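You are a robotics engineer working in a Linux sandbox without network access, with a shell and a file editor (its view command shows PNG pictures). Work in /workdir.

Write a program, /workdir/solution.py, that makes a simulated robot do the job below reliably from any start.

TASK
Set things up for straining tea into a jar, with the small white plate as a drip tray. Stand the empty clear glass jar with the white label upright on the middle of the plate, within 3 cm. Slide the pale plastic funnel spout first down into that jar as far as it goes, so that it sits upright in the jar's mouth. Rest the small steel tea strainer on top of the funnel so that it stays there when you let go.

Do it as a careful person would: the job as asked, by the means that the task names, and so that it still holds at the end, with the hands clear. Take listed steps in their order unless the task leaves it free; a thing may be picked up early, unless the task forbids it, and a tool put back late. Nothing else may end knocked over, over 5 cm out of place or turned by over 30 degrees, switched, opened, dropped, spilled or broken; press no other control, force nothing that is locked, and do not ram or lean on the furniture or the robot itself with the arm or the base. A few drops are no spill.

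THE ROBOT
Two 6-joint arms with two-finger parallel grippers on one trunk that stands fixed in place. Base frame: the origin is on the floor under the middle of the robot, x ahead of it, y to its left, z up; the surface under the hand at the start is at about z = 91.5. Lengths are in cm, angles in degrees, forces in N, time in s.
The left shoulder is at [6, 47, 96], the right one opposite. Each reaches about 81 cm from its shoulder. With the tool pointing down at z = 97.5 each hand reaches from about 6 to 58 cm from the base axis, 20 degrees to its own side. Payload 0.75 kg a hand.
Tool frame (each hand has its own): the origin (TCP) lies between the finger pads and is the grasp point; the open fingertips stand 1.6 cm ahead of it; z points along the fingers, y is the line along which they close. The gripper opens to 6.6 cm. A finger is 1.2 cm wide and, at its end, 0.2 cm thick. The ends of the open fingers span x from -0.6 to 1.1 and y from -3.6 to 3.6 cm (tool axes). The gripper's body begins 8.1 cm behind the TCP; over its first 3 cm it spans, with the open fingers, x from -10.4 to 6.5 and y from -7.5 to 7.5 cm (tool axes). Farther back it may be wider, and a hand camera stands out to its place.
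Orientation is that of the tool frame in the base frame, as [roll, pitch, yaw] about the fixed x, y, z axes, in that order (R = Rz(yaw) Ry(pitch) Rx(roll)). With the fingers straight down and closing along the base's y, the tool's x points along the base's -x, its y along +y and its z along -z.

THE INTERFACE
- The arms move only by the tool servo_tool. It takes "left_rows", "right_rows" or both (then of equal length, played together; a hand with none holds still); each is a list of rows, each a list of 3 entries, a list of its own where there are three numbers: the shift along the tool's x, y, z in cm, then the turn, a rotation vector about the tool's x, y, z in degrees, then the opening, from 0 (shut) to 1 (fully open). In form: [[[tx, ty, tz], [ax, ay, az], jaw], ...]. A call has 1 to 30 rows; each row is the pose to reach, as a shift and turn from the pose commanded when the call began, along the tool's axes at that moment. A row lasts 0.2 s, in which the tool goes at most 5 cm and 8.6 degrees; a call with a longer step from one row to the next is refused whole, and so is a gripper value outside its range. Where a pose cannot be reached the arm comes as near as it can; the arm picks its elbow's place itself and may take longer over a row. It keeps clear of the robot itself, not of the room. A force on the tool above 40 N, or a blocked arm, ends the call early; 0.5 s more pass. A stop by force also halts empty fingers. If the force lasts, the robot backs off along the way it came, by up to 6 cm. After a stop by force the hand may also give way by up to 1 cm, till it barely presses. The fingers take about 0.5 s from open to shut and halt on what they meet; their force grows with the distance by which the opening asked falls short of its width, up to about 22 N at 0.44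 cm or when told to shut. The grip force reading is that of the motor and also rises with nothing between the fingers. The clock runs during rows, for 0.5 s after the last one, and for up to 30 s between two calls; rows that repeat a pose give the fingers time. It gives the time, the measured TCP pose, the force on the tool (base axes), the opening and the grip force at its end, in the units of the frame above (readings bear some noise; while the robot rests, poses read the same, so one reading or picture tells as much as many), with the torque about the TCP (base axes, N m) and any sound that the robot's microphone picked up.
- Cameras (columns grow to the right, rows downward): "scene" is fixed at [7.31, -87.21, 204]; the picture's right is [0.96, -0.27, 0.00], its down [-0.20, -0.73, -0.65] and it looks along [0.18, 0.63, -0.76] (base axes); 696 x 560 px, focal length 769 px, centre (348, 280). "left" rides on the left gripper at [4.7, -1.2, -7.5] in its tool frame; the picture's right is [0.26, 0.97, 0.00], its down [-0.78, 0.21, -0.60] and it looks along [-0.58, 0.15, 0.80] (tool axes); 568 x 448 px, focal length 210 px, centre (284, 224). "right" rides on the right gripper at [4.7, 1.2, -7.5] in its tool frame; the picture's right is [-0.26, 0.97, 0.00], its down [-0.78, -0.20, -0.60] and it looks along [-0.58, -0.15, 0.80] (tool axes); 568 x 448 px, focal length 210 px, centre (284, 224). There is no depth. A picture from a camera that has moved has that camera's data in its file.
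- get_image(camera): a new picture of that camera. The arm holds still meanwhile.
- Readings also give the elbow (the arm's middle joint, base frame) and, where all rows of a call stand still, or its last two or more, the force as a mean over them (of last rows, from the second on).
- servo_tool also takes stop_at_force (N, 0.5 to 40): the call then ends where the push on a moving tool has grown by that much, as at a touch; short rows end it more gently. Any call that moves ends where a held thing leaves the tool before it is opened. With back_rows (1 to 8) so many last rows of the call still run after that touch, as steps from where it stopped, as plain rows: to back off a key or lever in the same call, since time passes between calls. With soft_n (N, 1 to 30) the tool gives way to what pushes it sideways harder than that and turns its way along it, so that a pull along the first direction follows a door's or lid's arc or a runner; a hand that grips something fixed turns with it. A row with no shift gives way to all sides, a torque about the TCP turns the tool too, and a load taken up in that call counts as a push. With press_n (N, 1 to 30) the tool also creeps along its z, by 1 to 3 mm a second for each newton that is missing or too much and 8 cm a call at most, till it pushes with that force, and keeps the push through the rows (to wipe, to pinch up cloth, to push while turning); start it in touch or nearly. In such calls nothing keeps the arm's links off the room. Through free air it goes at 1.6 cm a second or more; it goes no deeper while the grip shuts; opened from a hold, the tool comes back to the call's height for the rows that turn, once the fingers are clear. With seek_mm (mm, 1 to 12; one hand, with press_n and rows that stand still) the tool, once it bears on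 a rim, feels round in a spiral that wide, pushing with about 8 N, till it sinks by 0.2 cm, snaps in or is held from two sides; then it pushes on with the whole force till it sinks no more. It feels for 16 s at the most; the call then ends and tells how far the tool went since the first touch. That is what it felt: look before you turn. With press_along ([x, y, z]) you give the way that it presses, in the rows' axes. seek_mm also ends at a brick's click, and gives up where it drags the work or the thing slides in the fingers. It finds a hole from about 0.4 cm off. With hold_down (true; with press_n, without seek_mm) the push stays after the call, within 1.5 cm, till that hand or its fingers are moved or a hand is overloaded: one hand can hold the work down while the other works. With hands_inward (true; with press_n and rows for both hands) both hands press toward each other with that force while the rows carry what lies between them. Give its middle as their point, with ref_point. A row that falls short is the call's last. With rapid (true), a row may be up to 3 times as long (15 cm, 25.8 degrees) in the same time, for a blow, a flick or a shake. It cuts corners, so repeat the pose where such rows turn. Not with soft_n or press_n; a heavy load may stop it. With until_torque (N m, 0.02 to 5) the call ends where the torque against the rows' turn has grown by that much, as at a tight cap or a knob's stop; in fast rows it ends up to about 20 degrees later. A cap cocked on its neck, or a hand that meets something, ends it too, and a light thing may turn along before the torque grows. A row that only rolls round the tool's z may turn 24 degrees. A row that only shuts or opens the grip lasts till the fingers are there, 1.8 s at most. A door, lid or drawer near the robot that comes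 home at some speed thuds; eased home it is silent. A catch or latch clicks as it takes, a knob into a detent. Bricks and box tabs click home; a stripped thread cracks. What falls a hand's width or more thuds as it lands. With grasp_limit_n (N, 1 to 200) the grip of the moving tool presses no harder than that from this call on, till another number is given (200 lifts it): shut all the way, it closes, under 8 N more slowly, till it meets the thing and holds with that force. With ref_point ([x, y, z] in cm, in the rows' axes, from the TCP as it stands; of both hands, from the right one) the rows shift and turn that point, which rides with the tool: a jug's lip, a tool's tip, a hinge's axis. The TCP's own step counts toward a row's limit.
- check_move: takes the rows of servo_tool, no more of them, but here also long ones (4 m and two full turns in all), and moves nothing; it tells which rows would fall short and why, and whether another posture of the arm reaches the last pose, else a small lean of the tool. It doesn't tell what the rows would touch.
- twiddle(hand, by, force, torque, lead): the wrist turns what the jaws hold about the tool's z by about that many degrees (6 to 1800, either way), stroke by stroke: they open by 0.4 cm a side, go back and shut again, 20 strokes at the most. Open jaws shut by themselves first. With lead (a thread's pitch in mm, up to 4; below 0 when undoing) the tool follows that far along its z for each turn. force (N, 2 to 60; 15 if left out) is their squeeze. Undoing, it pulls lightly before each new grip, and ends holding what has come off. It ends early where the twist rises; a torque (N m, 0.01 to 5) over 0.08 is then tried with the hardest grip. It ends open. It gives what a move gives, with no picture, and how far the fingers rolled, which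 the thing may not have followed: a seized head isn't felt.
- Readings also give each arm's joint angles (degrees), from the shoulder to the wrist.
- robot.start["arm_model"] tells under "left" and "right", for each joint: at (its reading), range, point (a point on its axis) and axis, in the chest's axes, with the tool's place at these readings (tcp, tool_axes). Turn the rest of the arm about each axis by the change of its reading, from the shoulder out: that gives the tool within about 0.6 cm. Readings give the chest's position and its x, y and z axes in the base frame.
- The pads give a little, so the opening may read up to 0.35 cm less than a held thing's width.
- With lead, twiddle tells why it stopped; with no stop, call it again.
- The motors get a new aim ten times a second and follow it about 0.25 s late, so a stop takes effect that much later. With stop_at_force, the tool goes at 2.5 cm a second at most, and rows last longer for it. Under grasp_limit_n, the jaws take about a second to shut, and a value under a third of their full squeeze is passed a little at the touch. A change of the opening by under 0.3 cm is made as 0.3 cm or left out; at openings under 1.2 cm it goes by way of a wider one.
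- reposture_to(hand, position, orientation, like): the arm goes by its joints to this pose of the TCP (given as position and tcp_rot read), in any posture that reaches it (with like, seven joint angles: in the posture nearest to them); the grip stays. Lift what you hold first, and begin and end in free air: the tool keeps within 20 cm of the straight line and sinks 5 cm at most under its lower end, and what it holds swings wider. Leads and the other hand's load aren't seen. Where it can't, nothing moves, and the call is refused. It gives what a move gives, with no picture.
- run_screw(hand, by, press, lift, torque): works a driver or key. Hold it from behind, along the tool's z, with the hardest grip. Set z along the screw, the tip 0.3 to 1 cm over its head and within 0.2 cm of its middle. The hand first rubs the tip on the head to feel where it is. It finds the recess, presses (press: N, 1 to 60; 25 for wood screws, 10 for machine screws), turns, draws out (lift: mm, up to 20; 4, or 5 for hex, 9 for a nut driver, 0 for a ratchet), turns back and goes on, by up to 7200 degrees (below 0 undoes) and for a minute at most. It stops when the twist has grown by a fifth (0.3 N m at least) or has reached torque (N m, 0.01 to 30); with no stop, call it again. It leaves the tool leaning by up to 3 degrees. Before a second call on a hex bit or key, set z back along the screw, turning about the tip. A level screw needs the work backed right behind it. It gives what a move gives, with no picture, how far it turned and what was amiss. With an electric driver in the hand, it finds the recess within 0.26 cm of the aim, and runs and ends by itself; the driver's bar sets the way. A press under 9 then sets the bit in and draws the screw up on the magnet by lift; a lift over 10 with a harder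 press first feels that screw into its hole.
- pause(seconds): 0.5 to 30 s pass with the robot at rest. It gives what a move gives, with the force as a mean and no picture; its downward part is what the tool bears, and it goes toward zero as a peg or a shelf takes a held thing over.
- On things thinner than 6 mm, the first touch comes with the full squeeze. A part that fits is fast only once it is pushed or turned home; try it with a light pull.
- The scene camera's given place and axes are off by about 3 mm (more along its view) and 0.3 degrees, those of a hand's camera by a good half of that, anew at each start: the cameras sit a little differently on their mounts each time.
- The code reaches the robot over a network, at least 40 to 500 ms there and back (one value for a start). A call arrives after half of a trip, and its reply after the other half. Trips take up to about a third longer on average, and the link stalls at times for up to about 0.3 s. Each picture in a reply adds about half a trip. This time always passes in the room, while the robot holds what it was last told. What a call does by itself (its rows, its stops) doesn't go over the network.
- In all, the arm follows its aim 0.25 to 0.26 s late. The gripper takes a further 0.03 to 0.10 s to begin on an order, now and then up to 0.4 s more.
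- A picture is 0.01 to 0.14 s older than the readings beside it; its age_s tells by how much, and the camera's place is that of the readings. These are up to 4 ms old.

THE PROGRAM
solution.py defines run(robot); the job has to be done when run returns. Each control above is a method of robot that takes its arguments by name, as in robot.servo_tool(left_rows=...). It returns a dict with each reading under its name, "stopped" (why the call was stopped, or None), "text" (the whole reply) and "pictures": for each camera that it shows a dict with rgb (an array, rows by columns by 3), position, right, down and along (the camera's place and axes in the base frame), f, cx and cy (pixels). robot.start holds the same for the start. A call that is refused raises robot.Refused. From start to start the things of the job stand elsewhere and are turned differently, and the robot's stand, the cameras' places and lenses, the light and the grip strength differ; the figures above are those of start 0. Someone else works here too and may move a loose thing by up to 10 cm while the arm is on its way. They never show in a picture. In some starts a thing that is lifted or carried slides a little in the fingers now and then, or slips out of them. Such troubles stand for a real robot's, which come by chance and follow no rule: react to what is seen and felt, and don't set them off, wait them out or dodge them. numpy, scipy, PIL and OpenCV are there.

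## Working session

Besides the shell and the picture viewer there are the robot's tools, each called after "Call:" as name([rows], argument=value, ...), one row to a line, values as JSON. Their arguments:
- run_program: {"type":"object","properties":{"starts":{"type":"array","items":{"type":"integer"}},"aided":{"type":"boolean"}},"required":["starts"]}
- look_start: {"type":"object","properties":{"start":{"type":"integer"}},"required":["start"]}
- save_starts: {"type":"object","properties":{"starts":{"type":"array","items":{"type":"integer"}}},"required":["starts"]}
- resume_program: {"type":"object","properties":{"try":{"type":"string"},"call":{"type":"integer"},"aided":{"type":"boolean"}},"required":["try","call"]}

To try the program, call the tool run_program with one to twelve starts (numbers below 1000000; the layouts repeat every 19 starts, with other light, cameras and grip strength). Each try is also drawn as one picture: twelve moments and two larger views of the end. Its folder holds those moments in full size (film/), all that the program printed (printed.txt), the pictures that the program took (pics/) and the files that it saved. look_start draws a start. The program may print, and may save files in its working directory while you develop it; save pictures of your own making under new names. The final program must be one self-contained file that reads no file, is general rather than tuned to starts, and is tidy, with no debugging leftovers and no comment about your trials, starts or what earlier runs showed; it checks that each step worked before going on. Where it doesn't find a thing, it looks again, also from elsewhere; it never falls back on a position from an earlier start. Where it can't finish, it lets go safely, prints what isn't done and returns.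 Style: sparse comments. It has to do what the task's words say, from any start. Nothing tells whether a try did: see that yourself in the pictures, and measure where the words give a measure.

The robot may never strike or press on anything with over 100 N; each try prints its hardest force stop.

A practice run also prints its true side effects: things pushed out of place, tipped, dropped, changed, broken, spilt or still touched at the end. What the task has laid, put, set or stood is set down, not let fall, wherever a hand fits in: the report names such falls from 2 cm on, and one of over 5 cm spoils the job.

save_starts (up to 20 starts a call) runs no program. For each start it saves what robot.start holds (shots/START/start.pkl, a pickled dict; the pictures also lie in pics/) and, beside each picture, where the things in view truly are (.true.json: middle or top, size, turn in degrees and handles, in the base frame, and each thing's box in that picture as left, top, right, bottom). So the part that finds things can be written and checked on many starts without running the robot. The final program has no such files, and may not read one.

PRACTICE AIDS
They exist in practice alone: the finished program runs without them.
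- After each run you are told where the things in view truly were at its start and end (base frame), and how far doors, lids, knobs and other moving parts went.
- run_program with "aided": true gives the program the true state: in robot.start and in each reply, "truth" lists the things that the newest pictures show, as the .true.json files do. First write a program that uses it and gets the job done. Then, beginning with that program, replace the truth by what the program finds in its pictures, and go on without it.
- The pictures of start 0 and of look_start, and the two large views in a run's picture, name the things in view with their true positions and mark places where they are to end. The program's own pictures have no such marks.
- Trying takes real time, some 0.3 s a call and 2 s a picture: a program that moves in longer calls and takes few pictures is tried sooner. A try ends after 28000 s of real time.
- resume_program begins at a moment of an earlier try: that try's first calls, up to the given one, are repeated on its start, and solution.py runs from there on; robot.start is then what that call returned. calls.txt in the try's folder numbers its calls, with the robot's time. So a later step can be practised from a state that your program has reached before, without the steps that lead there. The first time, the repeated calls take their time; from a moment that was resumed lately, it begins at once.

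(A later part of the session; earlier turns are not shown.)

```bash
cd /workdir && head -c 29000 src/f_job.py
```

```text
class Mishap(Exception):
    """A step went wrong and may be tried again."""


class Hold:
    """A thing in a hand. The grip is the tool's pose in the thing's frame."""

    def __init__(self, arm, thing):
        self.arm, self.thing, self.origin, self.lift = arm, thing, thing.pose, thing.lift
        self.note()

    def note(self):
        self.grip = inverse(self.thing.pose) @ self.arm.tool

    def carry(self):
        self.thing.pose = self.arm.tool @ inverse(self.grip)

    @property
    def firm(self):
        return self.arm.opening > self.thing.widths[0]


class Eyes:
    """Takes pictures, all in the scene camera's frame, and finds things in them."""

    def __init__(self, robot, arms, plate):
        self.robot, self.arms, self.plate = robot, arms, plate
        self.reference = grain(self.scene())[0]

    def scene(self):
        view = View(self.robot.get_image(camera="scene")["pictures"]["scene"])
        for arm in self.arms:
            view.hide_balls(arm.bulk())
        return view

    def hand(self, arm):
        view = View(self.robot.get_image(camera=arm.side)["pictures"][arm.side], arm.read[:3, 3], arm.error)
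        view.hide_fingers(arm.side, arm.opening)
        view.sure = locate_camera(view, self.reference, arm.doubt) >= 16
        if view.sure:
            arm.error, arm.checked = view.change, arm.read
        view.correct(arm.error)
        return view

    def search(self, thing, views, reach, least=0.4):
        """Looks for the thing within reach of where it was. True if one pose stands out."""
        fallen = thing is not self.plate and (thing.lost or thing.askew > 6)
        near, found = np.array([40, 0]) if thing.pose is None else thing.pose[:2, 3], []
        for rest, headings in thing.rests if fallen else thing.rests[:1]:
            frames = scatter(rest, headings, near, reach)
            if thing is not self.plate and self.plate.pose is not None:
                off_plate = np.linalg.norm((frames @ np.r_[thing.shape.middle, 1] - self.plate.pose[:, 3])[:, :2], axis=1)
                frames[:, 2, 3] += np.interp(off_plate, (4, 8, 13), (PLATE_FLOOR, 1.2, 0))
            found += peaks(thing.shape, views, frames, (7, 7, 10, 0.5, 0.5, 0.5) if fallen else thing.doubt)
        if thing.pose is not None:
            freedom = (10, 10, 10, 1, 1, 1) if thing.lost else np.maximum(thing.freedom, (2, 2, 0, 0, 0, 0.3))
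            frame, score = refine(thing.shape, views, thing.pose, freedom, hold=0.005)
            found.append((frame, score * (1 if thing.lost else 1.15)))
        best, score = max(found, key=lambda one: one[1])
        rival = max([other for frame, other in found if thing.shape.gap(frame, best) > 2.5], default=0)
        if score < least or score < 1.3 * rival:
            return False
        thing.found(best)
        return True

    def follow(self, thing, views, freedom, least):
        """Corrects the thing's pose by a little. False if the views do not show it there."""
        frame, score = refine(thing.shape, views, thing.pose, freedom, hold=0.004)
        if score >= least:
            thing.pose = frame
        return score >= least

    def in_hand(self, hold, views, freedom):
        """Finds how a held thing lies, which may have slid or swung between the fingers."""
        hold.carry()
        thing, about, rng = hold.thing, hold.grip[:3, 3], np.random.default_rng(0)
        frame, score = refine(thing.shape, views, thing.pose, freedom, about=about, hold=0.004)
        swings = np.c_[rng.uniform(-180, 180, (3000, 1)) * hold.arm.tool[:3, 1], rng.normal(0, 0.4, (3000, 3))]
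        tries = spread(thing.pose, swings, about)
        start = tries[np.argmax(thing.shape.score(views, tries, 0.2, 2))]
        swung, better = refine(thing.shape, views, start, (6, 6, 6, 0.5, 0.5, 0.5), about=about, hold=0.004)
        if better > max(1.3 * score, 0.18):
            frame, score = swung, better
        if score > 0.1:
            thing.pose = frame
            hold.note()
        return score > 0.1


class Job:
    def __init__(self, robot):
        self.robot = robot
        self.arms = self.left, self.right = Arm(robot, "left"), Arm(robot, "right")
        self.things = self.plate, self.jar, self.funnel, self.strainer = Plate(), Jar(), Funnel(), Strainer()
        self.tumbler, self.back = Tumbler(), 52.0
        self.hold, self.eyes, self.tried = None, None, []

    def other(self, arm):
        return self.left if arm is self.right else self.right

    def room(self, balls, but=None):
        """Clearance from the counter, the things, and whatever stands behind them."""
        x, _, z, radius = balls.T
        gaps = [(z - radius - COUNTER).min(), (np.maximum(self.back - x, z - COUNTER - 22) - radius).min()]
        known = [thing for thing in (*self.things, self.tumbler) if thing is not but and thing.pose is not None]
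        return min(gaps + [thing.room(balls) for thing in known])

    def move(self, arm, *goals, **options):
        done = arm.go(*goals, **options)
        if self.hold:
            self.hold.arm.sense(arm.reply)
            self.hold.carry()
            if not self.hold.firm:
                raise Mishap(f"the {self.hold.thing.name} slipped")
        if arm.reply["stopped"]:
            raise Mishap(arm.reply["stopped"].split(";")[0])
        if not done and np.linalg.norm((arm.tool - goals[-1])[:3, 3]) > 1.5:
            raise Mishap(f"the {arm.side} arm fell short")

    def travel(self, arm, goal, speed=3.5, within=None):
        """Goes to the goal by the lowest path that is clear and within reach."""
        def room(tool):
            if self.hold and self.hold.arm is arm:
                return self.room(np.vstack([arm.balls(tool), self.hold.thing.balls(tool @ inverse(self.hold.grip))]), self.hold.thing)
            return self.room(arm.balls(tool))

        def raised(tool, level):
            tool = shifted(tool, UP * max(level - tool[2, 3], 0))
            for _ in range(8):
                if arm.slack(tool) < 0.5 and np.linalg.norm(arm.to_wrist(tool)) > 40:
                    tool = shifted(tool, -heading(bearing(arm.to_wrist(tool))))
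            return tool

        def merit(route):
            path = [tool for start, end in zip([arm.tool] + route, route) for tool in arm.between(start, end, 2)]
            return min(min(map(room, path)) - needed, 2 * min(map(arm.slack, path)), 0)

        if not within and alike(arm.tool, goal, 1.5):
            return
        needed = min(2.5, room(arm.tool) - 0.3, room(goal) - 0.3)
        top = max(arm.tool[2, 3], goal[2, 3])
        routes = [[goal]] + [[raised(arm.tool, top + extra), raised(goal, top + extra), goal] for extra in (0, 3, 6, 10, 14)]
        self.move(arm, *max(routes, key=merit), speed=speed, within=within)

    def park(self, arm):
        side = np.sign(arm.shoulder[1])
        self.travel(arm, pose([18, 60 * side, 110], tool_rot(50 * side)), speed=4.5)

    def watch(self, arm, place, around=0, lean=5, far=19):
        """Points the open hand, and so its camera, at a place."""
        def merit(option):
            cost, tool = option
            return min(arm.slack(tool), 1) + min(self.room(arm.balls(tool)), 3) - cost

        towards = bearing(place - arm.shoulder) + around
        options = [(0.02 * more + 0.01 * back, backed(pose(place, tool_rot(towards, lean + more)), far + back))
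                   for more, back in product(range(0, 50, 5), (0, 4, 8, 14))]
        self.travel(arm, max(options, key=merit)[1])

    def watch_stack(self, arm):
        self.watch(arm, np.r_[self.plate.pose[:2, 3], COUNTER + 7], lean=40, far=22)

    def survey(self, things):
        """Looks over the whole counter with all cameras. Gives the things that were not found."""
        views = []
        for arm in self.arms:
            self.park(self.other(arm))
            side = np.sign(arm.shoulder[1])
            for x, y, towards in ((34, 30, -15), (39, 18, -30), (34, 8, -50)):
                self.travel(arm, pose([x, y * side, COUNTER + 25], tool_rot(towards * side, 15)))
                views.append(self.eyes.hand(arm))
        self.park(self.right)
        views = [view for view in views if view.sure] + [self.eyes.scene()]
        return [thing for thing in things if not self.eyes.search(thing, views, 99)]

    def find(self, thing):
        """Looks for the thing near where it was, then everywhere."""
        place, views = apply(thing.pose, thing.shape.middle), []
        if thing.lost:
            place[2] = COUNTER + 5
        arm = min(self.arms, key=lambda arm: np.linalg.norm(place - arm.shoulder))
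        self.park(self.other(arm))
        for around in (-30, 25):
            self.watch(arm, place, around)
            views.append(self.eyes.hand(arm))
            if (len(views) > 1 or not thing.lost) and self.eyes.search(thing, views + [self.eyes.scene()], 16, least=0.5):
                return
        thing.lost = True
        if self.survey([thing]):
            raise Mishap(f"the {thing.name} is nowhere to be seen")

    def best_way(self, arm, thing, target, grip, start):
        """The merit and the poses of the best way to the thing's place, for a hand that starts at this pose."""
        def merit(cost, poses):
            turning = np.linalg.norm(turn_of(poses[0][:3, :3] @ grip[:3, :3] @ start[:3, :3].T))
            return min(2, *(arm.slack(frame @ grip) for frame in poses)) - cost - 0.005 * turning

        options = [(merit(cost, poses), poses) for cost, poses in thing.ways(target.pose, arm)
                   if arm.slack(poses[-1] @ grip) > 0 and (poses[-1] @ grip)[2, 2] < -0.4]
        return max(options, key=lambda option: option[0], default=(-9, None))

    def best_grip(self, thing, target):
        """The arm and the grip that serve both to take the thing and to put it in its place."""
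        options = []
        for arm, (cost, grip) in product(self.arms, thing.grips()):
            tool, arm.jaw = thing.pose @ grip, thing.jaw
            slack = min(arm.slack(tool), arm.slack(backed(tool, 4)), arm.slack(shifted(tool, UP * thing.lift)), 2)
            room = min(self.room(arm.balls(backed(tool, back))[2:], thing) for back in (0, 4))
            arm.jaw = 1
            if slack > 0 and room > 0:
                options.append((slack + min(room, 2) - cost - 0.5 * sum(alike(tool, old, 1) for old in self.tried), arm, grip))
        best = -np.inf, None, None
        for merit, arm, grip in sorted(options, key=lambda option: -option[0]):
            if merit + 2 > best[0]:
                onward, way = self.best_way(arm, thing, target, grip, thing.pose @ grip)
                if (way or thing is self.strainer) and merit + onward > best[0]:
                    best = merit + onward, arm, grip
        if best[1] is None:
            raise Mishap(f"the {thing.name} is out of reach")
        return best[1:]

    def confirm(self, arm, thing):
        """Checks from close by that the thing is still there, and makes its pose fit this hand's view."""
        was, view = thing.pose, self.eyes.hand(arm)
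        self.eyes.search(thing, [view, self.eyes.scene()], 12, least=0.25)
        if thing.shape.gap(thing.pose, was) > 1.5 or not self.eyes.follow(thing, [view], thing.freedom, 0.08):
            raise Mishap(f"the {thing.name} is not where it was")

    def take(self, thing, target):
        arm, grip = self.best_grip(thing, target)
        self.tried.append(thing.pose @ grip)
        self.park(self.other(arm))
        self.travel(arm, arm.short_of(thing.pose @ grip, 9))
        self.confirm(arm, thing)
        arm.jaw = thing.jaw
        for _ in range(3):
            self.move(arm, backed(thing.pose @ grip, 3.8), speed=2, within=0.3)
            self.confirm(arm, thing)
            if np.linalg.norm((arm.tool - backed(thing.pose @ grip, 3.8))[:3, 3]) < 0.8:
                break
        goal = thing.pose @ grip
        self.move(arm, backed(goal, 3), goal, speed=1, touching=True)
        if np.linalg.norm((arm.tool - goal)[:3, 3]) > 1.2:
            raise Mishap(f"the fingers met the {thing.name} too soon")
        arm.base = arm.read
        self.move(arm, goal, speed=1, within=0.25)
        arm.grip(0)
        if not thing.widths[0] < arm.opening < thing.widths[1]:
            raise Mishap(f"the fingers missed the {thing.name}")
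        self.hold = Hold(arm, thing)
        self.move(arm, shifted(arm.tool, UP * self.hold.lift), speed=1.2, within=0.6)
        self.eyes.in_hand(self.hold, [self.eyes.hand(arm)], (5, 5, 5, 0.3, 0.3, 0.3))

    def check_both(self, target):
        """Looks at the held thing and at its target with all cameras."""
        hold = self.hold
        own = self.eyes.hand(hold.arm)
        seen = self.eyes.in_hand(hold, [own], (5, 5, 5, 0.3, 0.3, 0.3))
        views = [view for view in (own, self.eyes.hand(self.other(hold.arm)), self.eyes.scene()) if view.sure]
        if not self.eyes.in_hand(hold, views, (2, 2, 2, 0.5, 0.5, 0.3)) and not seen:
            raise Mishap(f"the {hold.thing.name} cannot be made out in the fingers")
        if not self.eyes.follow(target, views, target.freedom, 0.25) and not self.eyes.search(target, views, 14):
            raise Mishap(f"the {target.name} is not where it was")

    def way_to(self, target):
        hold = self.hold
        way = self.best_way(hold.arm, hold.thing, target, hold.grip, hold.arm.tool)[1]
        if way is None:
            raise Mishap(f"the {hold.thing.name} needs a new grip")
        return way

    def put(self, target):
        """Takes the held thing to its place on the target, checking at each stage, and lets go."""
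        hold, arm = self.hold, self.hold.arm
        self.way_to(target)
        self.watch_stack(self.other(arm))
        for _ in range(4):
            was, goal = target.pose, self.way_to(target)[0]
            self.travel(arm, goal @ hold.grip, speed=1.3, within=0.3)
            self.check_both(target)
            if apart(target.pose, was) < 1.5 and hold.thing.shape.gap(hold.thing.pose, goal) < 2:
                break
        else:
            raise Mishap(f"the {hold.thing.name} does not come over the {target.name}")
        way = self.way_to(target)
        if len(way) > 2:
            self.move(arm, *(frame @ hold.grip for frame in way[:-1]), speed=0.9, within=0.25)
            was = target.pose
            self.check_both(target)
            if hold.thing.shape.gap(hold.thing.pose, way[-2]) > 3:
                raise Mishap(f"the {hold.thing.name} has shifted in the fingers")
            way = [shifted(frame, (target.pose - was)[:3, 3]) for frame in way]
        self.move(arm, way[-2] @ hold.grip, way[-1] @ hold.grip, speed=0.5, touching=True)
        if hold.thing is not self.jar and (arm.tool - way[-1] @ hold.grip)[2, 3] > 0.2:
            arm.base = arm.read
            self.move(arm, way[-1] @ hold.grip, speed=0.5)
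        self.release(arm)

    def release(self, arm):
        arm.grip(self.hold.thing.jaw if self.hold else max(arm.jaw, 0.5))
        self.hold = None
        arm.go(arm.short_of(arm.tool, 5.5), speed=1.2)
        arm.jaw = 1

    def put_back(self, hold):
        """Sets the held thing down where it came from."""
        def merit(option):
            frame, tools = option
            room = self.room(hold.thing.balls(shifted(frame, UP * 1.5)), hold.thing)
            return min(1, *map(arm.slack, tools)) + min(room, 1) - 0.02 * apart(frame, hold.thing.home)

        arm, tools, lift = hold.arm, [hold.origin @ hold.grip], hold.lift
        if hold.thing is self.strainer:
            tools, lift = max(hold.thing.ways_down(hold.grip, (hold.thing.home, hold.origin)), key=merit)[1], 2
        self.travel(arm, shifted(tools[0], UP * lift), speed=1.3, within=0.3)
        self.move(arm, *tools, speed=0.6, touching=True)

    def let_go(self):
        """Frees the fingers without dropping anything."""
        if self.hold:
            if self.hold.firm:
                with suppress(Mishap):
                    self.put_back(self.hold)
            self.hold.thing.lost = True
        for arm in self.arms:
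            if arm.jaw < 1:
                self.release(arm)

    def steps(self):
        """Each a thing, what it goes on, whether it is there, and the words for it if not."""
        def on(thing, target, off, height, margin):
            known = all(each.pose is not None and not each.lost for each in (thing, target))
            return known and apart(thing.pose, target.pose) < off and abs((thing.pose - target.pose)[2, 3] - height) < margin

        standing = on(self.jar, self.plate, 2.4, PLATE_FLOOR, 1.5) and tilt(self.jar.pose) < 9
        seated = on(self.funnel, self.jar, 1.5, FUNNEL_SEAT, 1.2)
        resting = on(self.strainer, self.funnel, 2.5, 0, 2) and tilt(self.strainer.pose) < 25
        straight = seated and tilt(self.funnel.pose) < 9
        return [(self.jar, self.plate, standing, "the jar does not stand on the middle of the plate"),
                (self.funnel, self.jar, straight or seated and resting, "the funnel does not sit upright in the jar"),
                (self.strainer, self.funnel, resting and straight, "the strainer does not rest on the upright funnel")]

    def progress(self):
        """The number of steps that are done, in their order."""
        return [*(done for _, _, done, _ in self.steps()), False].index(False)

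    def review(self):
        """Looks at the stack from both sides, and elsewhere for what is missing from it."""
        for arm in self.arms:
            self.watch_stack(arm)
        views = [view for view in (*map(self.eyes.hand, self.arms), self.eyes.scene()) if view.sure]
        stack = self.things[:self.progress() + 1]
        for thing in stack:
            thing.lost = not self.eyes.follow(thing, views, np.maximum(thing.doubt, (3, 3, 0, 0.4, 0.4, 0.3)), 0.25)
        for thing in stack:
            if thing.lost:
                self.find(thing)

    def advance(self):
        """Does the first step that is not done."""
        step = self.progress()
        thing, target, _, _ = self.steps()[step]
        if target.lost:
            self.find(target)
        self.find(thing)
        if self.progress() == step:
            if any(done for _, _, done, _ in self.steps()[step + 1:]):
                raise Mishap(f"the {thing.name} cannot be moved under its load")
            self.take(thing, target)
            self.put(target)

    def work(self):
        for arm in self.arms:
            self.park(arm)
        self.eyes = Eyes(self.robot, self.arms, self.plate)
        missing = self.survey(self.things)
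        if missing and (missing := self.survey(missing)):
            raise Mishap(f"the {missing[0].name} is nowhere to be seen")
        self.tumbler.pose = pose(np.r_[self.funnel.pose[:2, 3], COUNTER])
        self.back = max(thing.pose[0, 3] for thing in self.things) + 11
        troubles = []
        for _ in range(14):
            try:
                if self.progress():
                    self.review()
                if self.progress() == 3:
                    return
                self.advance()
            except Mishap as mishap:
                troubles.append(str(mishap))
                if troubles[-4:] == troubles[-1:] * 4:
                    raise
                print(f"Trying again: {mishap}.")
                self.let_go()


def run(robot):
    job = Job(robot)
    try:
        job.work()
    except (Mishap, robot.Refused) as trouble:
        print(f"Stopping: {trouble}.")
    with suppress(Mishap, robot.Refused):
        job.let_go()
        for arm in job.arms:
            job.park(arm)
    for _, _, done, words in job.steps():
        if not done:
            print(f"Not done: {words}.")
```

```bash
cd /workdir && cat src/x_rec.py src/x_log.py mk.sh && cat t_tr.py t_pic.py && ls runs | tail -30
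```

```text
import pickle
class Rec:
    def __init__(self, robot):
        self._r = robot; self.start = robot.start; self.Refused = robot.Refused; self.log = [('start', {}, robot.start)]
    def __getattr__(self, n):
        f = getattr(self._r, n)
        def g(**k):
            r = f(**k); self.log.append((n, k, r)); return r
        return g
    def save(self):
        out = []
        for n, k, r in self.log:
            r = dict(r); r['pictures'] = {c: {a: b for a, b in p.items() if a != 'rgb'} for c, p in r.get('pictures', {}).items()}
            out.append((n, k, r))
        pickle.dump(out, open('log.pkl', 'wb'))
def truth(r, name):
    for t in r['truth']:
        if t['name'] == name and 'centre' in t: return t
def rep(tag, arm, goal=None):
    r = arm.reply; s = arm.side
    e = '' if goal is None else f"err {np.round(arm.tool[:3,3]-goal[:3,3],2)} {np.round(turn_of(arm.tool[:3,:3]@goal[:3,:3].T),1)} slack {arm.slack(goal):.1f}"
    say(tag, s, r['time'], r[s+'_position'], e, 'F', r[s+'_ft_force'], 'open', r[s+'_opening'], r[s+'_grip_force'], r['stopped'], [ (k,v) for k,v in r.items() if 'sound' in k or 'hear' in k])

_LOG = []
def say(*a):
    _LOG.append(' '.join(str(x) for x in a)); open('log.txt', 'w').write('\n'.join(_LOG) + '\n')
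np.set_printoptions(precision=2, suppress=True, linewidth=200)


import time as _time
_NAMES = {'plate': 'side plate', 'jar': 'glass jar', 'funnel': 'funnel', 'strainer': 'tea strainer'}
_TR, _REC = {}, [None]
def _truths():
    for n, k, r in _REC[0].log[_truths.at:]:
        for t in r.get('truth', []):
            if 'centre' in t: _TR[t['name']] = t
    _truths.at = len(_REC[0].log)
_truths.at = 0
def _vs(th):
    if th.pose is None: return 'none'
    _truths(); t = _TR.get(_NAMES[th.name]); X = th.pose
    c = apply(X, {'plate': [0, 0, 1], 'jar': [0, 0, 5.7], 'funnel': [0, 0, -6.8], 'strainer': [-4.88, 0, -.08]}[th.name])
    s = f"{th.name} {X[:3,3]} yaw {bearing(X[:3,0]):.0f} up {np.degrees(X[:2,2]).round(0)} ask {th.askew:.0f}"
    if t: s += f" | d {c - t['centre']} yaw {t['yaw']} tilt {t['tilt']}"
    return s
def _wrap(cls, name, after):
    f = getattr(cls, name)
    def g(self, *a, **k):
        t0 = _time.process_time()
        try: r = f(self, *a, **k)
        except Mishap as e:
            if not getattr(e, 'said', 0): say('!! MISHAP in', name, e); e.said = 1
            raise
        after(self, r, _time.process_time() - t0, *a, **k); return r
    setattr(cls, name, g)
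_refine, _locate, _S = refine, locate_camera, []
def refine(shape, views, frame, *a, **k):
    r = _refine(shape, views, frame, *a, **k); _S.append((round(float(r[1]), 2), np.array([shape.support(v, r[0][None], .1)[0] for v in views]))); return r
def locate_camera(view, *a):
    view.agree = _locate(view, *a); return view.agree
def _n(): return len(_REC[0].log) - 1
def _search(s, r, dt, th, views, *a, **k):
    b = sorted(_S, key=lambda x: -x[0]); _S.clear(); say(f'  search {r}', [x[0] for x in b[:6]], b[0][1], _vs(th), f'{dt:.0f}s')
def _follow(s, r, dt, th, views, *a, **k):
    say(f'  follow {r}', *_S[-1], _vs(th)); _S.clear()
def _inhand(s, r, dt, hold, views, *a):
    say(f'  in_hand {r}', *_S[-2], _S[-1][0], _vs(hold.thing)); _S.clear()
_wrap(Eyes, 'in_hand', _inhand); _wrap(Eyes, 'search', _search); _wrap(Eyes, 'follow', _follow)
_wrap(Eyes, 'hand', lambda s, r, dt, arm: say(f'  pic {_n()} {arm.side} {r.agree}', arm.error))
def _go(arm, r, dt, *g, **k):
    rp = arm.reply; s = arm.side
    say(f"go {_n()} {s} t{rp['time']} n{len(g)}", arm.tool[:3, 3], 'err', arm.tool[:3, 3] - g[-1][:3, 3], f'slack {arm.slack(g[-1]):.1f}', 'F', np.round(rp[s + '_ft_force']), 'o', arm.opening, rp['stopped'] or '', rp.get('sound') or '')
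_wrap(Arm, 'go', _go)
_wrap(Arm, 'grip', lambda arm, r, dt, jaw, **k: say('GRIP', _n(), arm.side, jaw, arm.opening, arm.reply[arm.side + '_grip_force']))
_wrap(Job, 'best_grip', lambda s, r, dt, th, *a, **k: say('PLAN', th.name, r[0].side, r[1][:3, 3], 'z', (th.pose @ r[1])[:3, 2], f'{dt:.0f}s'))
for _m in ('move', 'confirm', 'take', 'put', 'find', 'check_both', 'review', 'advance', 'put_back'): _wrap(Job, _m, lambda *a, **k: None)
_run = run
def run(robot):
    robot = _REC[0] = Rec(robot)
    try: _run(robot)
    finally:
        robot.save(); _truths()
        for n in _NAMES.values():
            if n in _TR: say('END', n, _TR[n]['centre'], _TR[n]['tilt'])
        if _TR: print('tilts', [_TR[n]['tilt'] for n in _NAMES.values() if n in _TR])
#!/bin/bash
# mk.sh dev|final
cd /workdir
if [ "$1" = final ]; then python3 build.py a_geom b_arm c_view d_shape e_things f_job; else python3 build.py a_geom b_arm c_view d_shape e_things f_job x_rec x_log; fi
python3 -c "import solution"; wc -l solution.py
import pickle, sys, numpy as np
L=pickle.load(open(sys.argv[1]+'/log.pkl','rb')); a,b=int(sys.argv[2]),int(sys.argv[3]); names=sys.argv[4:]
last={}
for i,(n,k,r) in enumerate(L):
    for t in r.get('truth',[]):
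        if 'centre' in t and any(x in t['name'] for x in names):
            s=(t['centre'],t['yaw'],t['tilt'],t.get('foot_top_z'))
            if last.get(t['name'])!=s and a<=i<=b: print(i,n,r.get('time'),t['name'],*s)
            last[t['name']]=s
import sys, dev, pickle, glob, os, subprocess
run=sys.argv[1]; L=pickle.load(open(run+'/log.pkl','rb'))
fs=[f for f in sorted(glob.glob(run+'/pics/*.png')) if not os.path.basename(f).startswith('000')]
idx=[i for i,(n,k,r) in enumerate(L) if n!='start' and r['pictures']]
m=dict(zip(idx,fs))
subprocess.run(['python3','mont.py','pics/m.png',sys.argv[2],sys.argv[3]]+[m[int(a)] for a in sys.argv[4:]])
005_start2
006_start0
007_start0
008_start0
008_start2
009_start1
009_start2
009_start3
009_start4
009_start5
009_start6
009_start7
009_start8
009_start9
010_start1
011_start1
012_start0
012_start10
012_start11
012_start2
013_start12
013_start13
013_start14
013_start3
013_start4
013_start5
013_start6
013_start7
013_start8
013_start9
```

Call:
run_program(starts=[3,4,7,10,12,15], aided=true)

```text
start 3: the program ran to its end; ended at 284 s after 117 calls; force stops 0; side effects: none; picture: runs/014_start3/film.png
truly, at the start (base frame, cm): glass jar middle [47.9, 24.2, 96.7], turned -84.0 degrees; side plate middle [41.0, 5.0, 92.0], turned -90.0 degrees; funnel middle [46.0, -13.0, 99.0], turned -90.0 degrees; tea strainer middle [36.8, 26.1, 93.4], turned 92.0 degrees; front right ring knob middle [31.4, -47.4, 81.2], turned to 0.0 degrees (shut 0.0, open 180.0); front left ring knob middle [31.4, -40.2, 81.2], turned to 0.0 degrees (shut 0.0, open 180.0); rear left ring knob middle [31.4, -54.6, 81.2], turned to 0.0 degrees (shut 0.0, open 180.0); blender plug middle [56.2, 10.7, 92.7], turned -58.0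 degrees; rear right ring knob middle [31.4, -61.8, 81.2], turned to 0.0 degrees (shut 0.0, open 180.0); scouring sponge middle [53.0, 36.0, 92.4]; tomato middle [60.4, 32.4, 95.4], turned 110.0 degrees; oven heat knob middle [31.4, -69.0, 81.2], turned to 0.0 degrees (shut 0.0, open 220.0); tomato middle [70.7, 19.0, 112.0], turned 61.0 degrees; tomato middle [71.0, 25.2, 112.2], turned 9.0 degrees; apricot middle [59.3, 36.6, 94.9], turned -90.0 degrees; lime middle [64.6, 26.2, 96.0], turned -89.0 degrees
truly, at the end (base frame, cm): glass jar middle [41.1, 4.4, 97.3], turned -54.0 degrees; side plate middle [41.0, 5.0, 92.0], turned -90.0 degrees; funnel middle [41.4, 4.4, 99.6], turned -94.0 degrees; glass jar top [41.1, 4.4, 92.0], turned -54.0 degrees; tea strainer middle [37.4, 5.8, 106.4], turned -19.0 degrees; rear right ring knob middle [31.4, -61.8, 81.2], turned to 0.0 degrees (shut 0.0, open 180.0); rear left ring knob middle [31.4, -54.6, 81.2], turned to 0.0 degrees (shut 0.0, open 180.0); oven heat knob middle [31.4, -69.0, 81.2], turned to 0.0 degrees (shut 0.0, open 220.0); front right ring knob middle [31.4, -47.4, 81.2], turned to 0.0 degrees (shut 0.0, open 180.0); oven lamp knob middle [31.4, -76.2, 81.2], turned to 0.0 degrees (shut 0.0, open 60.0); front left ring knob middle [31.4, -40.2, 81.2], turned to 0.0 degrees (shut 0.0, open 180.0)
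truly, parts that move: front right ring knob turns from 0 (shut) to 180 (open) degrees: 0 at the start, 0 to 0 on the way, 0 at the end; front left ring knob turns from 0 (shut) to 180 (open) degrees: 0 at the start, 0 to 0 on the way, 0 at the end; rear left ring knob turns from 0 (shut) to 180 (open) degrees: 0 at the start, 0 to 0 on the way, 0 at the end; rear right ring knob turns from 0 (shut) to 180 (open) degrees: 0 at the start, 0 to 0 on the way, 0 at the end; oven heat knob turns from 0 (shut) to 220 (open) degrees: 0 at the start, 0 to 0 on the way, 0 at the end; oven lamp knob turns from 0 (shut) to 60 (open) degrees: 0 at the start, 0 to 0 on the way, 0 at the end; blender button slides from 0 (shut) to 2 (open) mm: -0 at the start, -0 to -0 on the way, -0 at the end; utensil drawer slides from 0 (shut) to 370 (open) mm: 0 at the start, 0 to 0 on the way, 0 at the end
tilts [0, 0, 3, 11]

start 4: the program ran to its end; ended at 289 s after 117 calls; force stops 0; side effects: none; picture: runs/014_start4/film.png
truly, at the start (base frame, cm): glass jar middle [41.7, 23.8, 96.7], turned 91.0 degrees; side plate middle [32.9, 4.9, 92.0], turned -178.0 degrees; funnel middle [41.0, -13.0, 99.0], turned -90.0 degrees; glass jar top [41.7, 23.8, 91.4], turned 91.0 degrees; tea strainer middle [29.5, 26.4, 93.4], turned 72.0 degrees; blender plug middle [51.2, 10.7, 92.7], turned -58.0 degrees; scouring sponge middle [48.0, 36.0, 92.4]; tomato middle [65.7, 19.0, 112.0], turned 61.0 degrees; tomato middle [55.4, 32.4, 95.4], turned 110.0 degrees; tomato middle [66.0, 25.2, 112.2], turned 9.0 degrees; cooling rack middle [62.8, -59.7, 95.7], turned -90.0 degrees; lime middle [59.6, 26.2, 96.0], turned -89.0 degrees; apricot middle [54.3, 36.6,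 94.9], turned -90.0 degrees; rye loaf middle [65.0, -59.6, 103.0]; enamel pan middle [63.1, -51.7, 94.9], turned 88.0 degrees; salt lid middle [57.8, -6.2, 104.8], turned -142.0 degrees
truly, at the end (base frame, cm): glass jar middle [32.4, 4.4, 97.3], turned 89.0 degrees; side plate middle [32.9, 4.9, 92.0], turned -178.0 degrees; funnel middle [32.2, 4.5, 99.6], turned -100.0 degrees; glass jar top [32.4, 4.4, 92.0], turned 89.0 degrees; tea strainer middle [29.1, 7.1, 106.7], turned -39.0 degrees; rear right ring knob middle [26.4, -61.8, 81.2], turned to 0.0 degrees (shut 0.0, open 180.0); rear left ring knob middle [26.4, -54.6, 81.2], turned to 0.0 degrees (shut 0.0, open 180.0); oven heat knob middle [26.4, -69.0, 81.2], turned to 0.0 degrees (shut 0.0, open 220.0); front right ring knob middle [26.4, -47.4, 81.2], turned to 0.0 degrees (shut 0.0, open 180.0); oven lamp knob middle [26.4, -76.2, 81.2], turned to 0.0 degrees (shut 0.0, open 60.0); front left ring knob middle [26.4, -40.2, 81.2], turned to 0.0 degrees (shut 0.0, open 180.0); teapot lid middle [52.8, 76.6, 92.5], turned -80.0 degrees; scouring sponge middle [48.0, 36.0, 92.4]; cutlery drawer middle [46.1, 50.2, 77.5], slid to 0.0 (shut 0.0, open 37.0)
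truly, parts that move: cutlery drawer slides from 0 (shut) to 370 (open) mm: 0 at the start, 0 to 0 on the way, 0 at the end; blender button slides from 0 (shut) to 2 (open) mm: -0 at the start, -0 to -0 on the way, -0 at the end; utensil drawer slides from 0 (shut) to 370 (open) mm: 0 at the start, 0 to 0 on the way, 0 at the end; front left ring knob turns from 0 (shut) to 180 (open) degrees: 0 at the start, 0 to 0 on the way, 0 at the end; rear right ring knob turns from 0 (shut) to 180 (open) degrees: 0 at the start, 0 to 0 on the way, 0 at the end; rear left ring knob turns from 0 (shut) to 180 (open) degrees: 0 at the start, 0 to 0 on the way, 0 at the end; front right ring knob turns from 0 (shut) to 180 (open) degrees: 0 at the start, 0 to 0 on the way, 0 at the end; oven heat knob turns from 0 (shut) to 220 (open) degrees: 0 at the start, 0 to 0 on the way, 0 at the end
tilts [0, 0, 2, 15]

start 7: the program ran to its end; ended at 280 s after 115 calls; force stops 0; side effects: none; picture: runs/014_start7/film.png
truly, at the start (base frame, cm): glass jar middle [46.8, 22.7, 96.7], turned 43.0 degrees; side plate middle [41.0, 5.0, 92.0], turned -90.0 degrees; funnel middle [46.0, -13.0, 99.0], turned -90.0 degrees; glass jar top [46.8, 22.7, 91.4], turned 43.0 degrees; tea strainer middle [36.0, 27.0, 93.4], turned -90.0 degrees; front right ring knob middle [31.4, -47.4, 81.2], turned to 0.0 degrees (shut 0.0, open 180.0); front left ring knob middle [31.4, -40.2, 81.2], turned to 0.0 degrees (shut 0.0, open 180.0); rear left ring knob middle [31.4, -54.6, 81.2], turned to 0.0 degrees (shut 0.0, open 180.0); rear right ring knob middle [31.4, -61.8, 81.2], turned to 0.0 degrees (shut 0.0, open 180.0); blender plug middle [56.2, 10.7, 92.7],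 turned -58.0 degrees; scouring sponge middle [53.0, 36.0, 92.4]; oven heat knob middle [31.4, -69.0, 81.2], turned to 0.0 degrees (shut 0.0, open 220.0); tomato middle [60.4, 32.4, 95.4], turned 110.0 degrees; tomato middle [70.7, 19.0, 112.0], turned 61.0 degrees; apricot middle [59.3, 36.6, 94.9], turned -90.0 degrees; cooling rack middle [67.8, -59.7, 95.7], turned -90.0 degrees
truly, at the end (base frame, cm): glass jar middle [40.9, 5.1, 97.3], turned 39.0 degrees; side plate middle [41.0, 5.0, 92.0], turned -90.0 degrees; funnel middle [41.0, 5.0, 99.6], turned -105.0 degrees; glass jar top [40.9, 5.1, 92.0], turned 39.0 degrees; tea strainer middle [38.2, 8.2, 106.4], turned -50.0 degrees; rear right ring knob middle [31.4, -61.8, 81.2], turned to 0.0 degrees (shut 0.0, open 180.0); rear left ring knob middle [31.4, -54.6, 81.2], turned to 0.0 degrees (shut 0.0, open 180.0); oven heat knob middle [31.4, -69.0, 81.2], turned to 0.0 degrees (shut 0.0, open 220.0); front right ring knob middle [31.4, -47.4, 81.2], turned to 0.0 degrees (shut 0.0, open 180.0); oven lamp knob middle [31.4, -76.2, 81.2], turned to 0.0 degrees (shut 0.0, open 60.0); front left ring knob middle [31.4, -40.2, 81.2], turned to 0.0 degrees (shut 0.0, open 180.0)
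truly, parts that move: front right ring knob turns from 0 (shut) to 180 (open) degrees: 0 at the start, 0 to 0 on the way, 0 at the end; front left ring knob turns from 0 (shut) to 180 (open) degrees: 0 at the start, 0 to 0 on the way, 0 at the end; rear left ring knob turns from 0 (shut) to 180 (open) degrees: 0 at the start, 0 to 0 on the way, 0 at the end; rear right ring knob turns from 0 (shut) to 180 (open) degrees: 0 at the start, 0 to 0 on the way, 0 at the end; oven heat knob turns from 0 (shut) to 220 (open) degrees: 0 at the start, 0 to 0 on the way, 0 at the end; oven lamp knob turns from 0 (shut) to 60 (open) degrees: 0 at the start, 0 to 0 on the way, 0 at the end; blender button slides from 0 (shut) to 2 (open) mm: -0 at the start, -0 to -0 on the way, -0 at the end; utensil drawer slides from 0 (shut) to 370 (open) mm: 0 at the start, 0 to 0 on the way, 0 at the end
tilts [0, 0, 2, 11]

start 10: the program ran to its end; ended at 466 s after 182 calls; force stops 0; side effects: none; picture: runs/014_start10/film.png
truly, at the start (base frame, cm): glass jar middle [48.2, 8.0, 96.7], turned -99.0 degrees; side plate middle [41.0, -10.0, 92.0], turned -90.0 degrees; funnel middle [46.0, -28.0, 99.0], turned -90.0 degrees; glass jar top [48.2, 8.0, 91.4], turned -99.0 degrees; tea strainer middle [33.3, 15.5, 93.4], turned -83.0 degrees; tumbler middle [46.0, -28.0, 95.6], turned -90.0 degrees; salt lid middle [62.8, -21.2, 104.8], turned -142.0 degrees; teapot lid middle [57.8, 61.6, 92.5], turned -80.0 degrees; blender plug middle [56.2, -4.3, 92.7], turned -58.0 degrees; salt canister middle [62.8, -21.2, 98.1], turned -142.0 degrees; scouring sponge middle [53.0, 21.0, 92.4]; tomato middle [62.0, 25.7, 95.5], turned 160.0 degrees
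truly, at the end (base frame, cm): glass jar middle [40.6, -10.4, 97.3], turned -71.0 degrees; side plate middle [41.0, -10.0, 92.0], turned -90.0 degrees; funnel middle [40.6, -10.4, 99.6], turned -58.0 degrees; glass jar top [40.6, -10.4, 92.0], turned -71.0 degrees; tea strainer middle [38.1, -7.4, 106.5], turned -51.0 degrees; front right ring knob middle [31.4, -62.4, 81.2], turned to 0.0 degrees (shut 0.0, open 180.0); front left ring knob middle [31.4, -55.2, 81.2], turned to 0.0 degrees (shut 0.0, open 180.0); rear left ring knob middle [31.4, -69.6, 81.2], turned to 0.0 degrees (shut 0.0, open 180.0); rear right ring knob middle [31.4, -76.8, 81.2], turned to 0.0 degrees (shut 0.0, open 180.0); oven heat knob middle [31.4, -84.0, 81.2], turned to 0.0 degrees (shut 0.0, open 220.0); teapot lid middle [57.8, 61.6, 92.5], turned -80.0 degrees; oven lamp knob middle [31.4, -91.2, 81.2], turned to 0.0 degrees (shut 0.0, open 60.0)
truly, parts that move: front right ring knob turns from 0 (shut) to 180 (open) degrees: 0 at the start, 0 to 0 on the way, 0 at the end; front left ring knob turns from 0 (shut) to 180 (open) degrees: 0 at the start, 0 to 0 on the way, 0 at the end; rear left ring knob turns from 0 (shut) to 180 (open) degrees: 0 at the start, 0 to 0 on the way, 0 at the end; rear right ring knob turns from 0 (shut) to 180 (open) degrees: 0 at the start, 0 to 0 on the way, 0 at the end; oven heat knob turns from 0 (shut) to 220 (open) degrees: 0 at the start, 0 to 0 on the way, 0 at the end; oven lamp knob turns from 0 (shut) to 60 (open) degrees: 0 at the start, 0 to 0 on the way, 0 at the end; utensil drawer slides from 0 (shut) to 370 (open) mm: 0 at the start, 0 to 0 on the way, 0 at the end; blender button slides from 0 (shut) to 2 (open) mm: -0 at the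 start, -0 to -0 on the way, -0 at the end
Trying again: the jar is not where it was.
Trying again: the fingers met the jar too soon.
Trying again: the jar needs a new grip.
tilts [0, 0, 1, 14]

start 12: the program ran to its end; ended at 272 s after 117 calls; force stops 0; side effects: none; picture: runs/014_start12/film.png
truly, at the start (base frame, cm): glass jar middle [40.4, 19.7, 96.7], turned 175.0 degrees; side plate middle [36.0, 0.0, 92.0], turned -90.0 degrees; funnel middle [41.0, -18.0, 99.0], turned -90.0 degrees; glass jar top [40.4, 19.7, 91.4], turned 175.0 degrees; tea strainer middle [31.0, 22.0, 93.4], turned -90.0 degrees; scouring sponge middle [48.0, 31.0, 92.4]; tomato middle [55.4, 27.4, 95.4], turned 110.0 degrees; apricot middle [54.3, 31.6, 94.9], turned -90.0 degrees; blender plug middle [51.2, 5.7, 92.7], turned -58.0 degrees; tomato middle [66.0, 20.2, 112.2], turned 9.0 degrees; tomato middle [65.7, 14.0, 112.0], turned 61.0 degrees; lime middle [59.6, 21.2, 96.0], turned -89.0 degrees; tumbler middle [41.0, -18.0, 95.6], turned -90.0 degrees; tomato middle [57.0, 35.8, 95.5], turned 160.0 degrees; tomato middle [68.5, 26.7, 112.1], turned -40.0 degrees; cooling rack middle [62.8, -64.7, 95.7], turned -90.0 degrees
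truly, at the end (base frame, cm): glass jar middle [35.9, -0.1, 97.3], turned -168.0 degrees; side plate middle [36.0, 0.0, 92.0], turned -90.0 degrees; funnel middle [36.0, -0.3, 99.6], turned -85.0 degrees; tea strainer middle [35.1, 3.9, 106.4], turned -79.0 degrees; rear left ring knob middle [26.4, -59.6, 81.2], turned to 0.0 degrees (shut 0.0, open 180.0); front right ring knob middle [26.4, -52.4, 81.2], turned to 0.0 degrees (shut 0.0, open 180.0); rear right ring knob middle [26.4, -66.8, 81.2], turned to 0.0 degrees (shut 0.0, open 180.0); front left ring knob middle [26.4, -45.2, 81.2], turned to 0.0 degrees (shut 0.0, open 180.0); oven heat knob middle [26.4, -74.0, 81.2], turned to 0.0 degrees (shut 0.0, open 220.0); oven lamp knob middle [26.4, -81.2, 81.2], turned to 0.0 degrees (shut 0.0, open 60.0)
truly, parts that move: blender button slides from 0 (shut) to 2 (open) mm: -0 at the start, -0 to -0 on the way, -0 at the end; utensil drawer slides from 0 (shut) to 370 (open) mm: 0 at the start, 0 to 0 on the way, 0 at the end; front left ring knob turns from 0 (shut) to 180 (open) degrees: 0 at the start, 0 to 0 on the way, 0 at the end; cutlery drawer slides from 0 (shut) to 370 (open) mm: 0 at the start, 0 to 0 on the way, 0 at the end; rear left ring knob turns from 0 (shut) to 180 (open) degrees: 0 at the start, 0 to 0 on the way, 0 at the end; front right ring knob turns from 0 (shut) to 180 (open) degrees: 0 at the start, 0 to 0 on the way, 0 at the end; rear right ring knob turns from 0 (shut) to 180 (open) degrees: 0 at the start, 0 to 0 on the way, 0 at the end; oven heat knob turns from 0 (shut) to 220 (open) degrees: 0 at the start, 0 to 0 on the way, 0 at the end
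tilts [0, 0, 2, 12]

start 15: the program ran to its end; ended at 300 s after 115 calls; force stops 0; side effects: none; picture: runs/014_start15/film.png
truly, at the start (base frame, cm): glass jar middle [47.7, 18.3, 96.7], turned 19.0 degrees; side plate middle [41.0, 0.0, 92.0], turned -90.0 degrees; funnel middle [46.0, -18.0, 99.0], turned -90.0 degrees; glass jar top [47.7, 18.3, 91.4], turned 19.0 degrees; tea strainer middle [34.4, 23.5, 93.4], turned 90.0 degrees; front left ring knob middle [31.4, -45.2, 81.2], turned to 0.0 degrees (shut 0.0, open 180.0); front right ring knob middle [31.4, -52.4, 81.2], turned to 0.0 degrees (shut 0.0, open 180.0); rear left ring knob middle [31.4, -59.6, 81.2], turned to 0.0 degrees (shut 0.0, open 180.0); scouring sponge middle [53.0, 31.0, 92.4]; blender plug middle [56.2, 5.7, 92.7], turned -58.0 degrees; tumbler middle [46.0, -18.0, 95.6], turned -90.0 degrees; tomato middle [60.4, 27.4, 95.4], turned 110.0 degrees; rear right ring knob middle [31.4, -66.8, 81.2], turned to 0.0 degrees (shut 0.0, open 180.0); apricot middle [59.3, 31.6, 94.9], turned -90.0 degrees; tomato middle [70.7, 14.0, 112.0], turned 61.0 degrees; lime middle [64.6, 21.2, 96.0], turned -89.0 degrees
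truly, at the end (base frame, cm): glass jar middle [41.0, -0.2, 97.3], turned 15.0 degrees; side plate middle [41.0, 0.0, 92.0], turned -90.0 degrees; funnel middle [41.1, -0.5, 99.6], turned -98.0 degrees; glass jar top [41.0, -0.2, 92.0], turned 15.0 degrees; tea strainer middle [38.4, 3.2, 106.3], turned -50.0 degrees; rear left ring knob middle [31.4, -59.6, 81.2], turned to 0.0 degrees (shut 0.0, open 180.0); front right ring knob middle [31.4, -52.4, 81.2], turned to 0.0 degrees (shut 0.0, open 180.0); rear right ring knob middle [31.4, -66.8, 81.2], turned to 0.0 degrees (shut 0.0, open 180.0); front left ring knob middle [31.4, -45.2, 81.2], turned to 0.0 degrees (shut 0.0, open 180.0); oven heat knob middle [31.4, -74.0, 81.2], turned to 0.0 degrees (shut 0.0, open 220.0); oven lamp knob middle [31.4, -81.2, 81.2], turned to 0.0 degrees (shut 0.0, open 60.0); teapot lid middle [57.8, 71.6, 92.5], turned -80.0 degrees
truly, parts that move: front left ring knob turns from 0 (shut) to 180 (open) degrees: 0 at the start, 0 to 0 on the way, 0 at the end; front right ring knob turns from 0 (shut) to 180 (open) degrees: 0 at the start, 0 to 0 on the way, 0 at the end; rear left ring knob turns from 0 (shut) to 180 (open) degrees: 0 at the start, 0 to 0 on the way, 0 at the end; rear right ring knob turns from 0 (shut) to 180 (open) degrees: 0 at the start, 0 to 0 on the way, 0 at the end; oven heat knob turns from 0 (shut) to 220 (open) degrees: 0 at the start, 0 to 0 on the way, 0 at the end; oven lamp knob turns from 0 (shut) to 60 (open) degrees: 0 at the start, 0 to 0 on the way, 0 at the end; blender button slides from 0 (shut) to 2 (open) mm: -0 at the start, -0 to -0 on the way, -0 at the end; utensil drawer slides from 0 (shut) to 370 (open) mm: 0 at the start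, 0 to 0 on the way, 0 at the end
tilts [0, 0, 4, 10]
```

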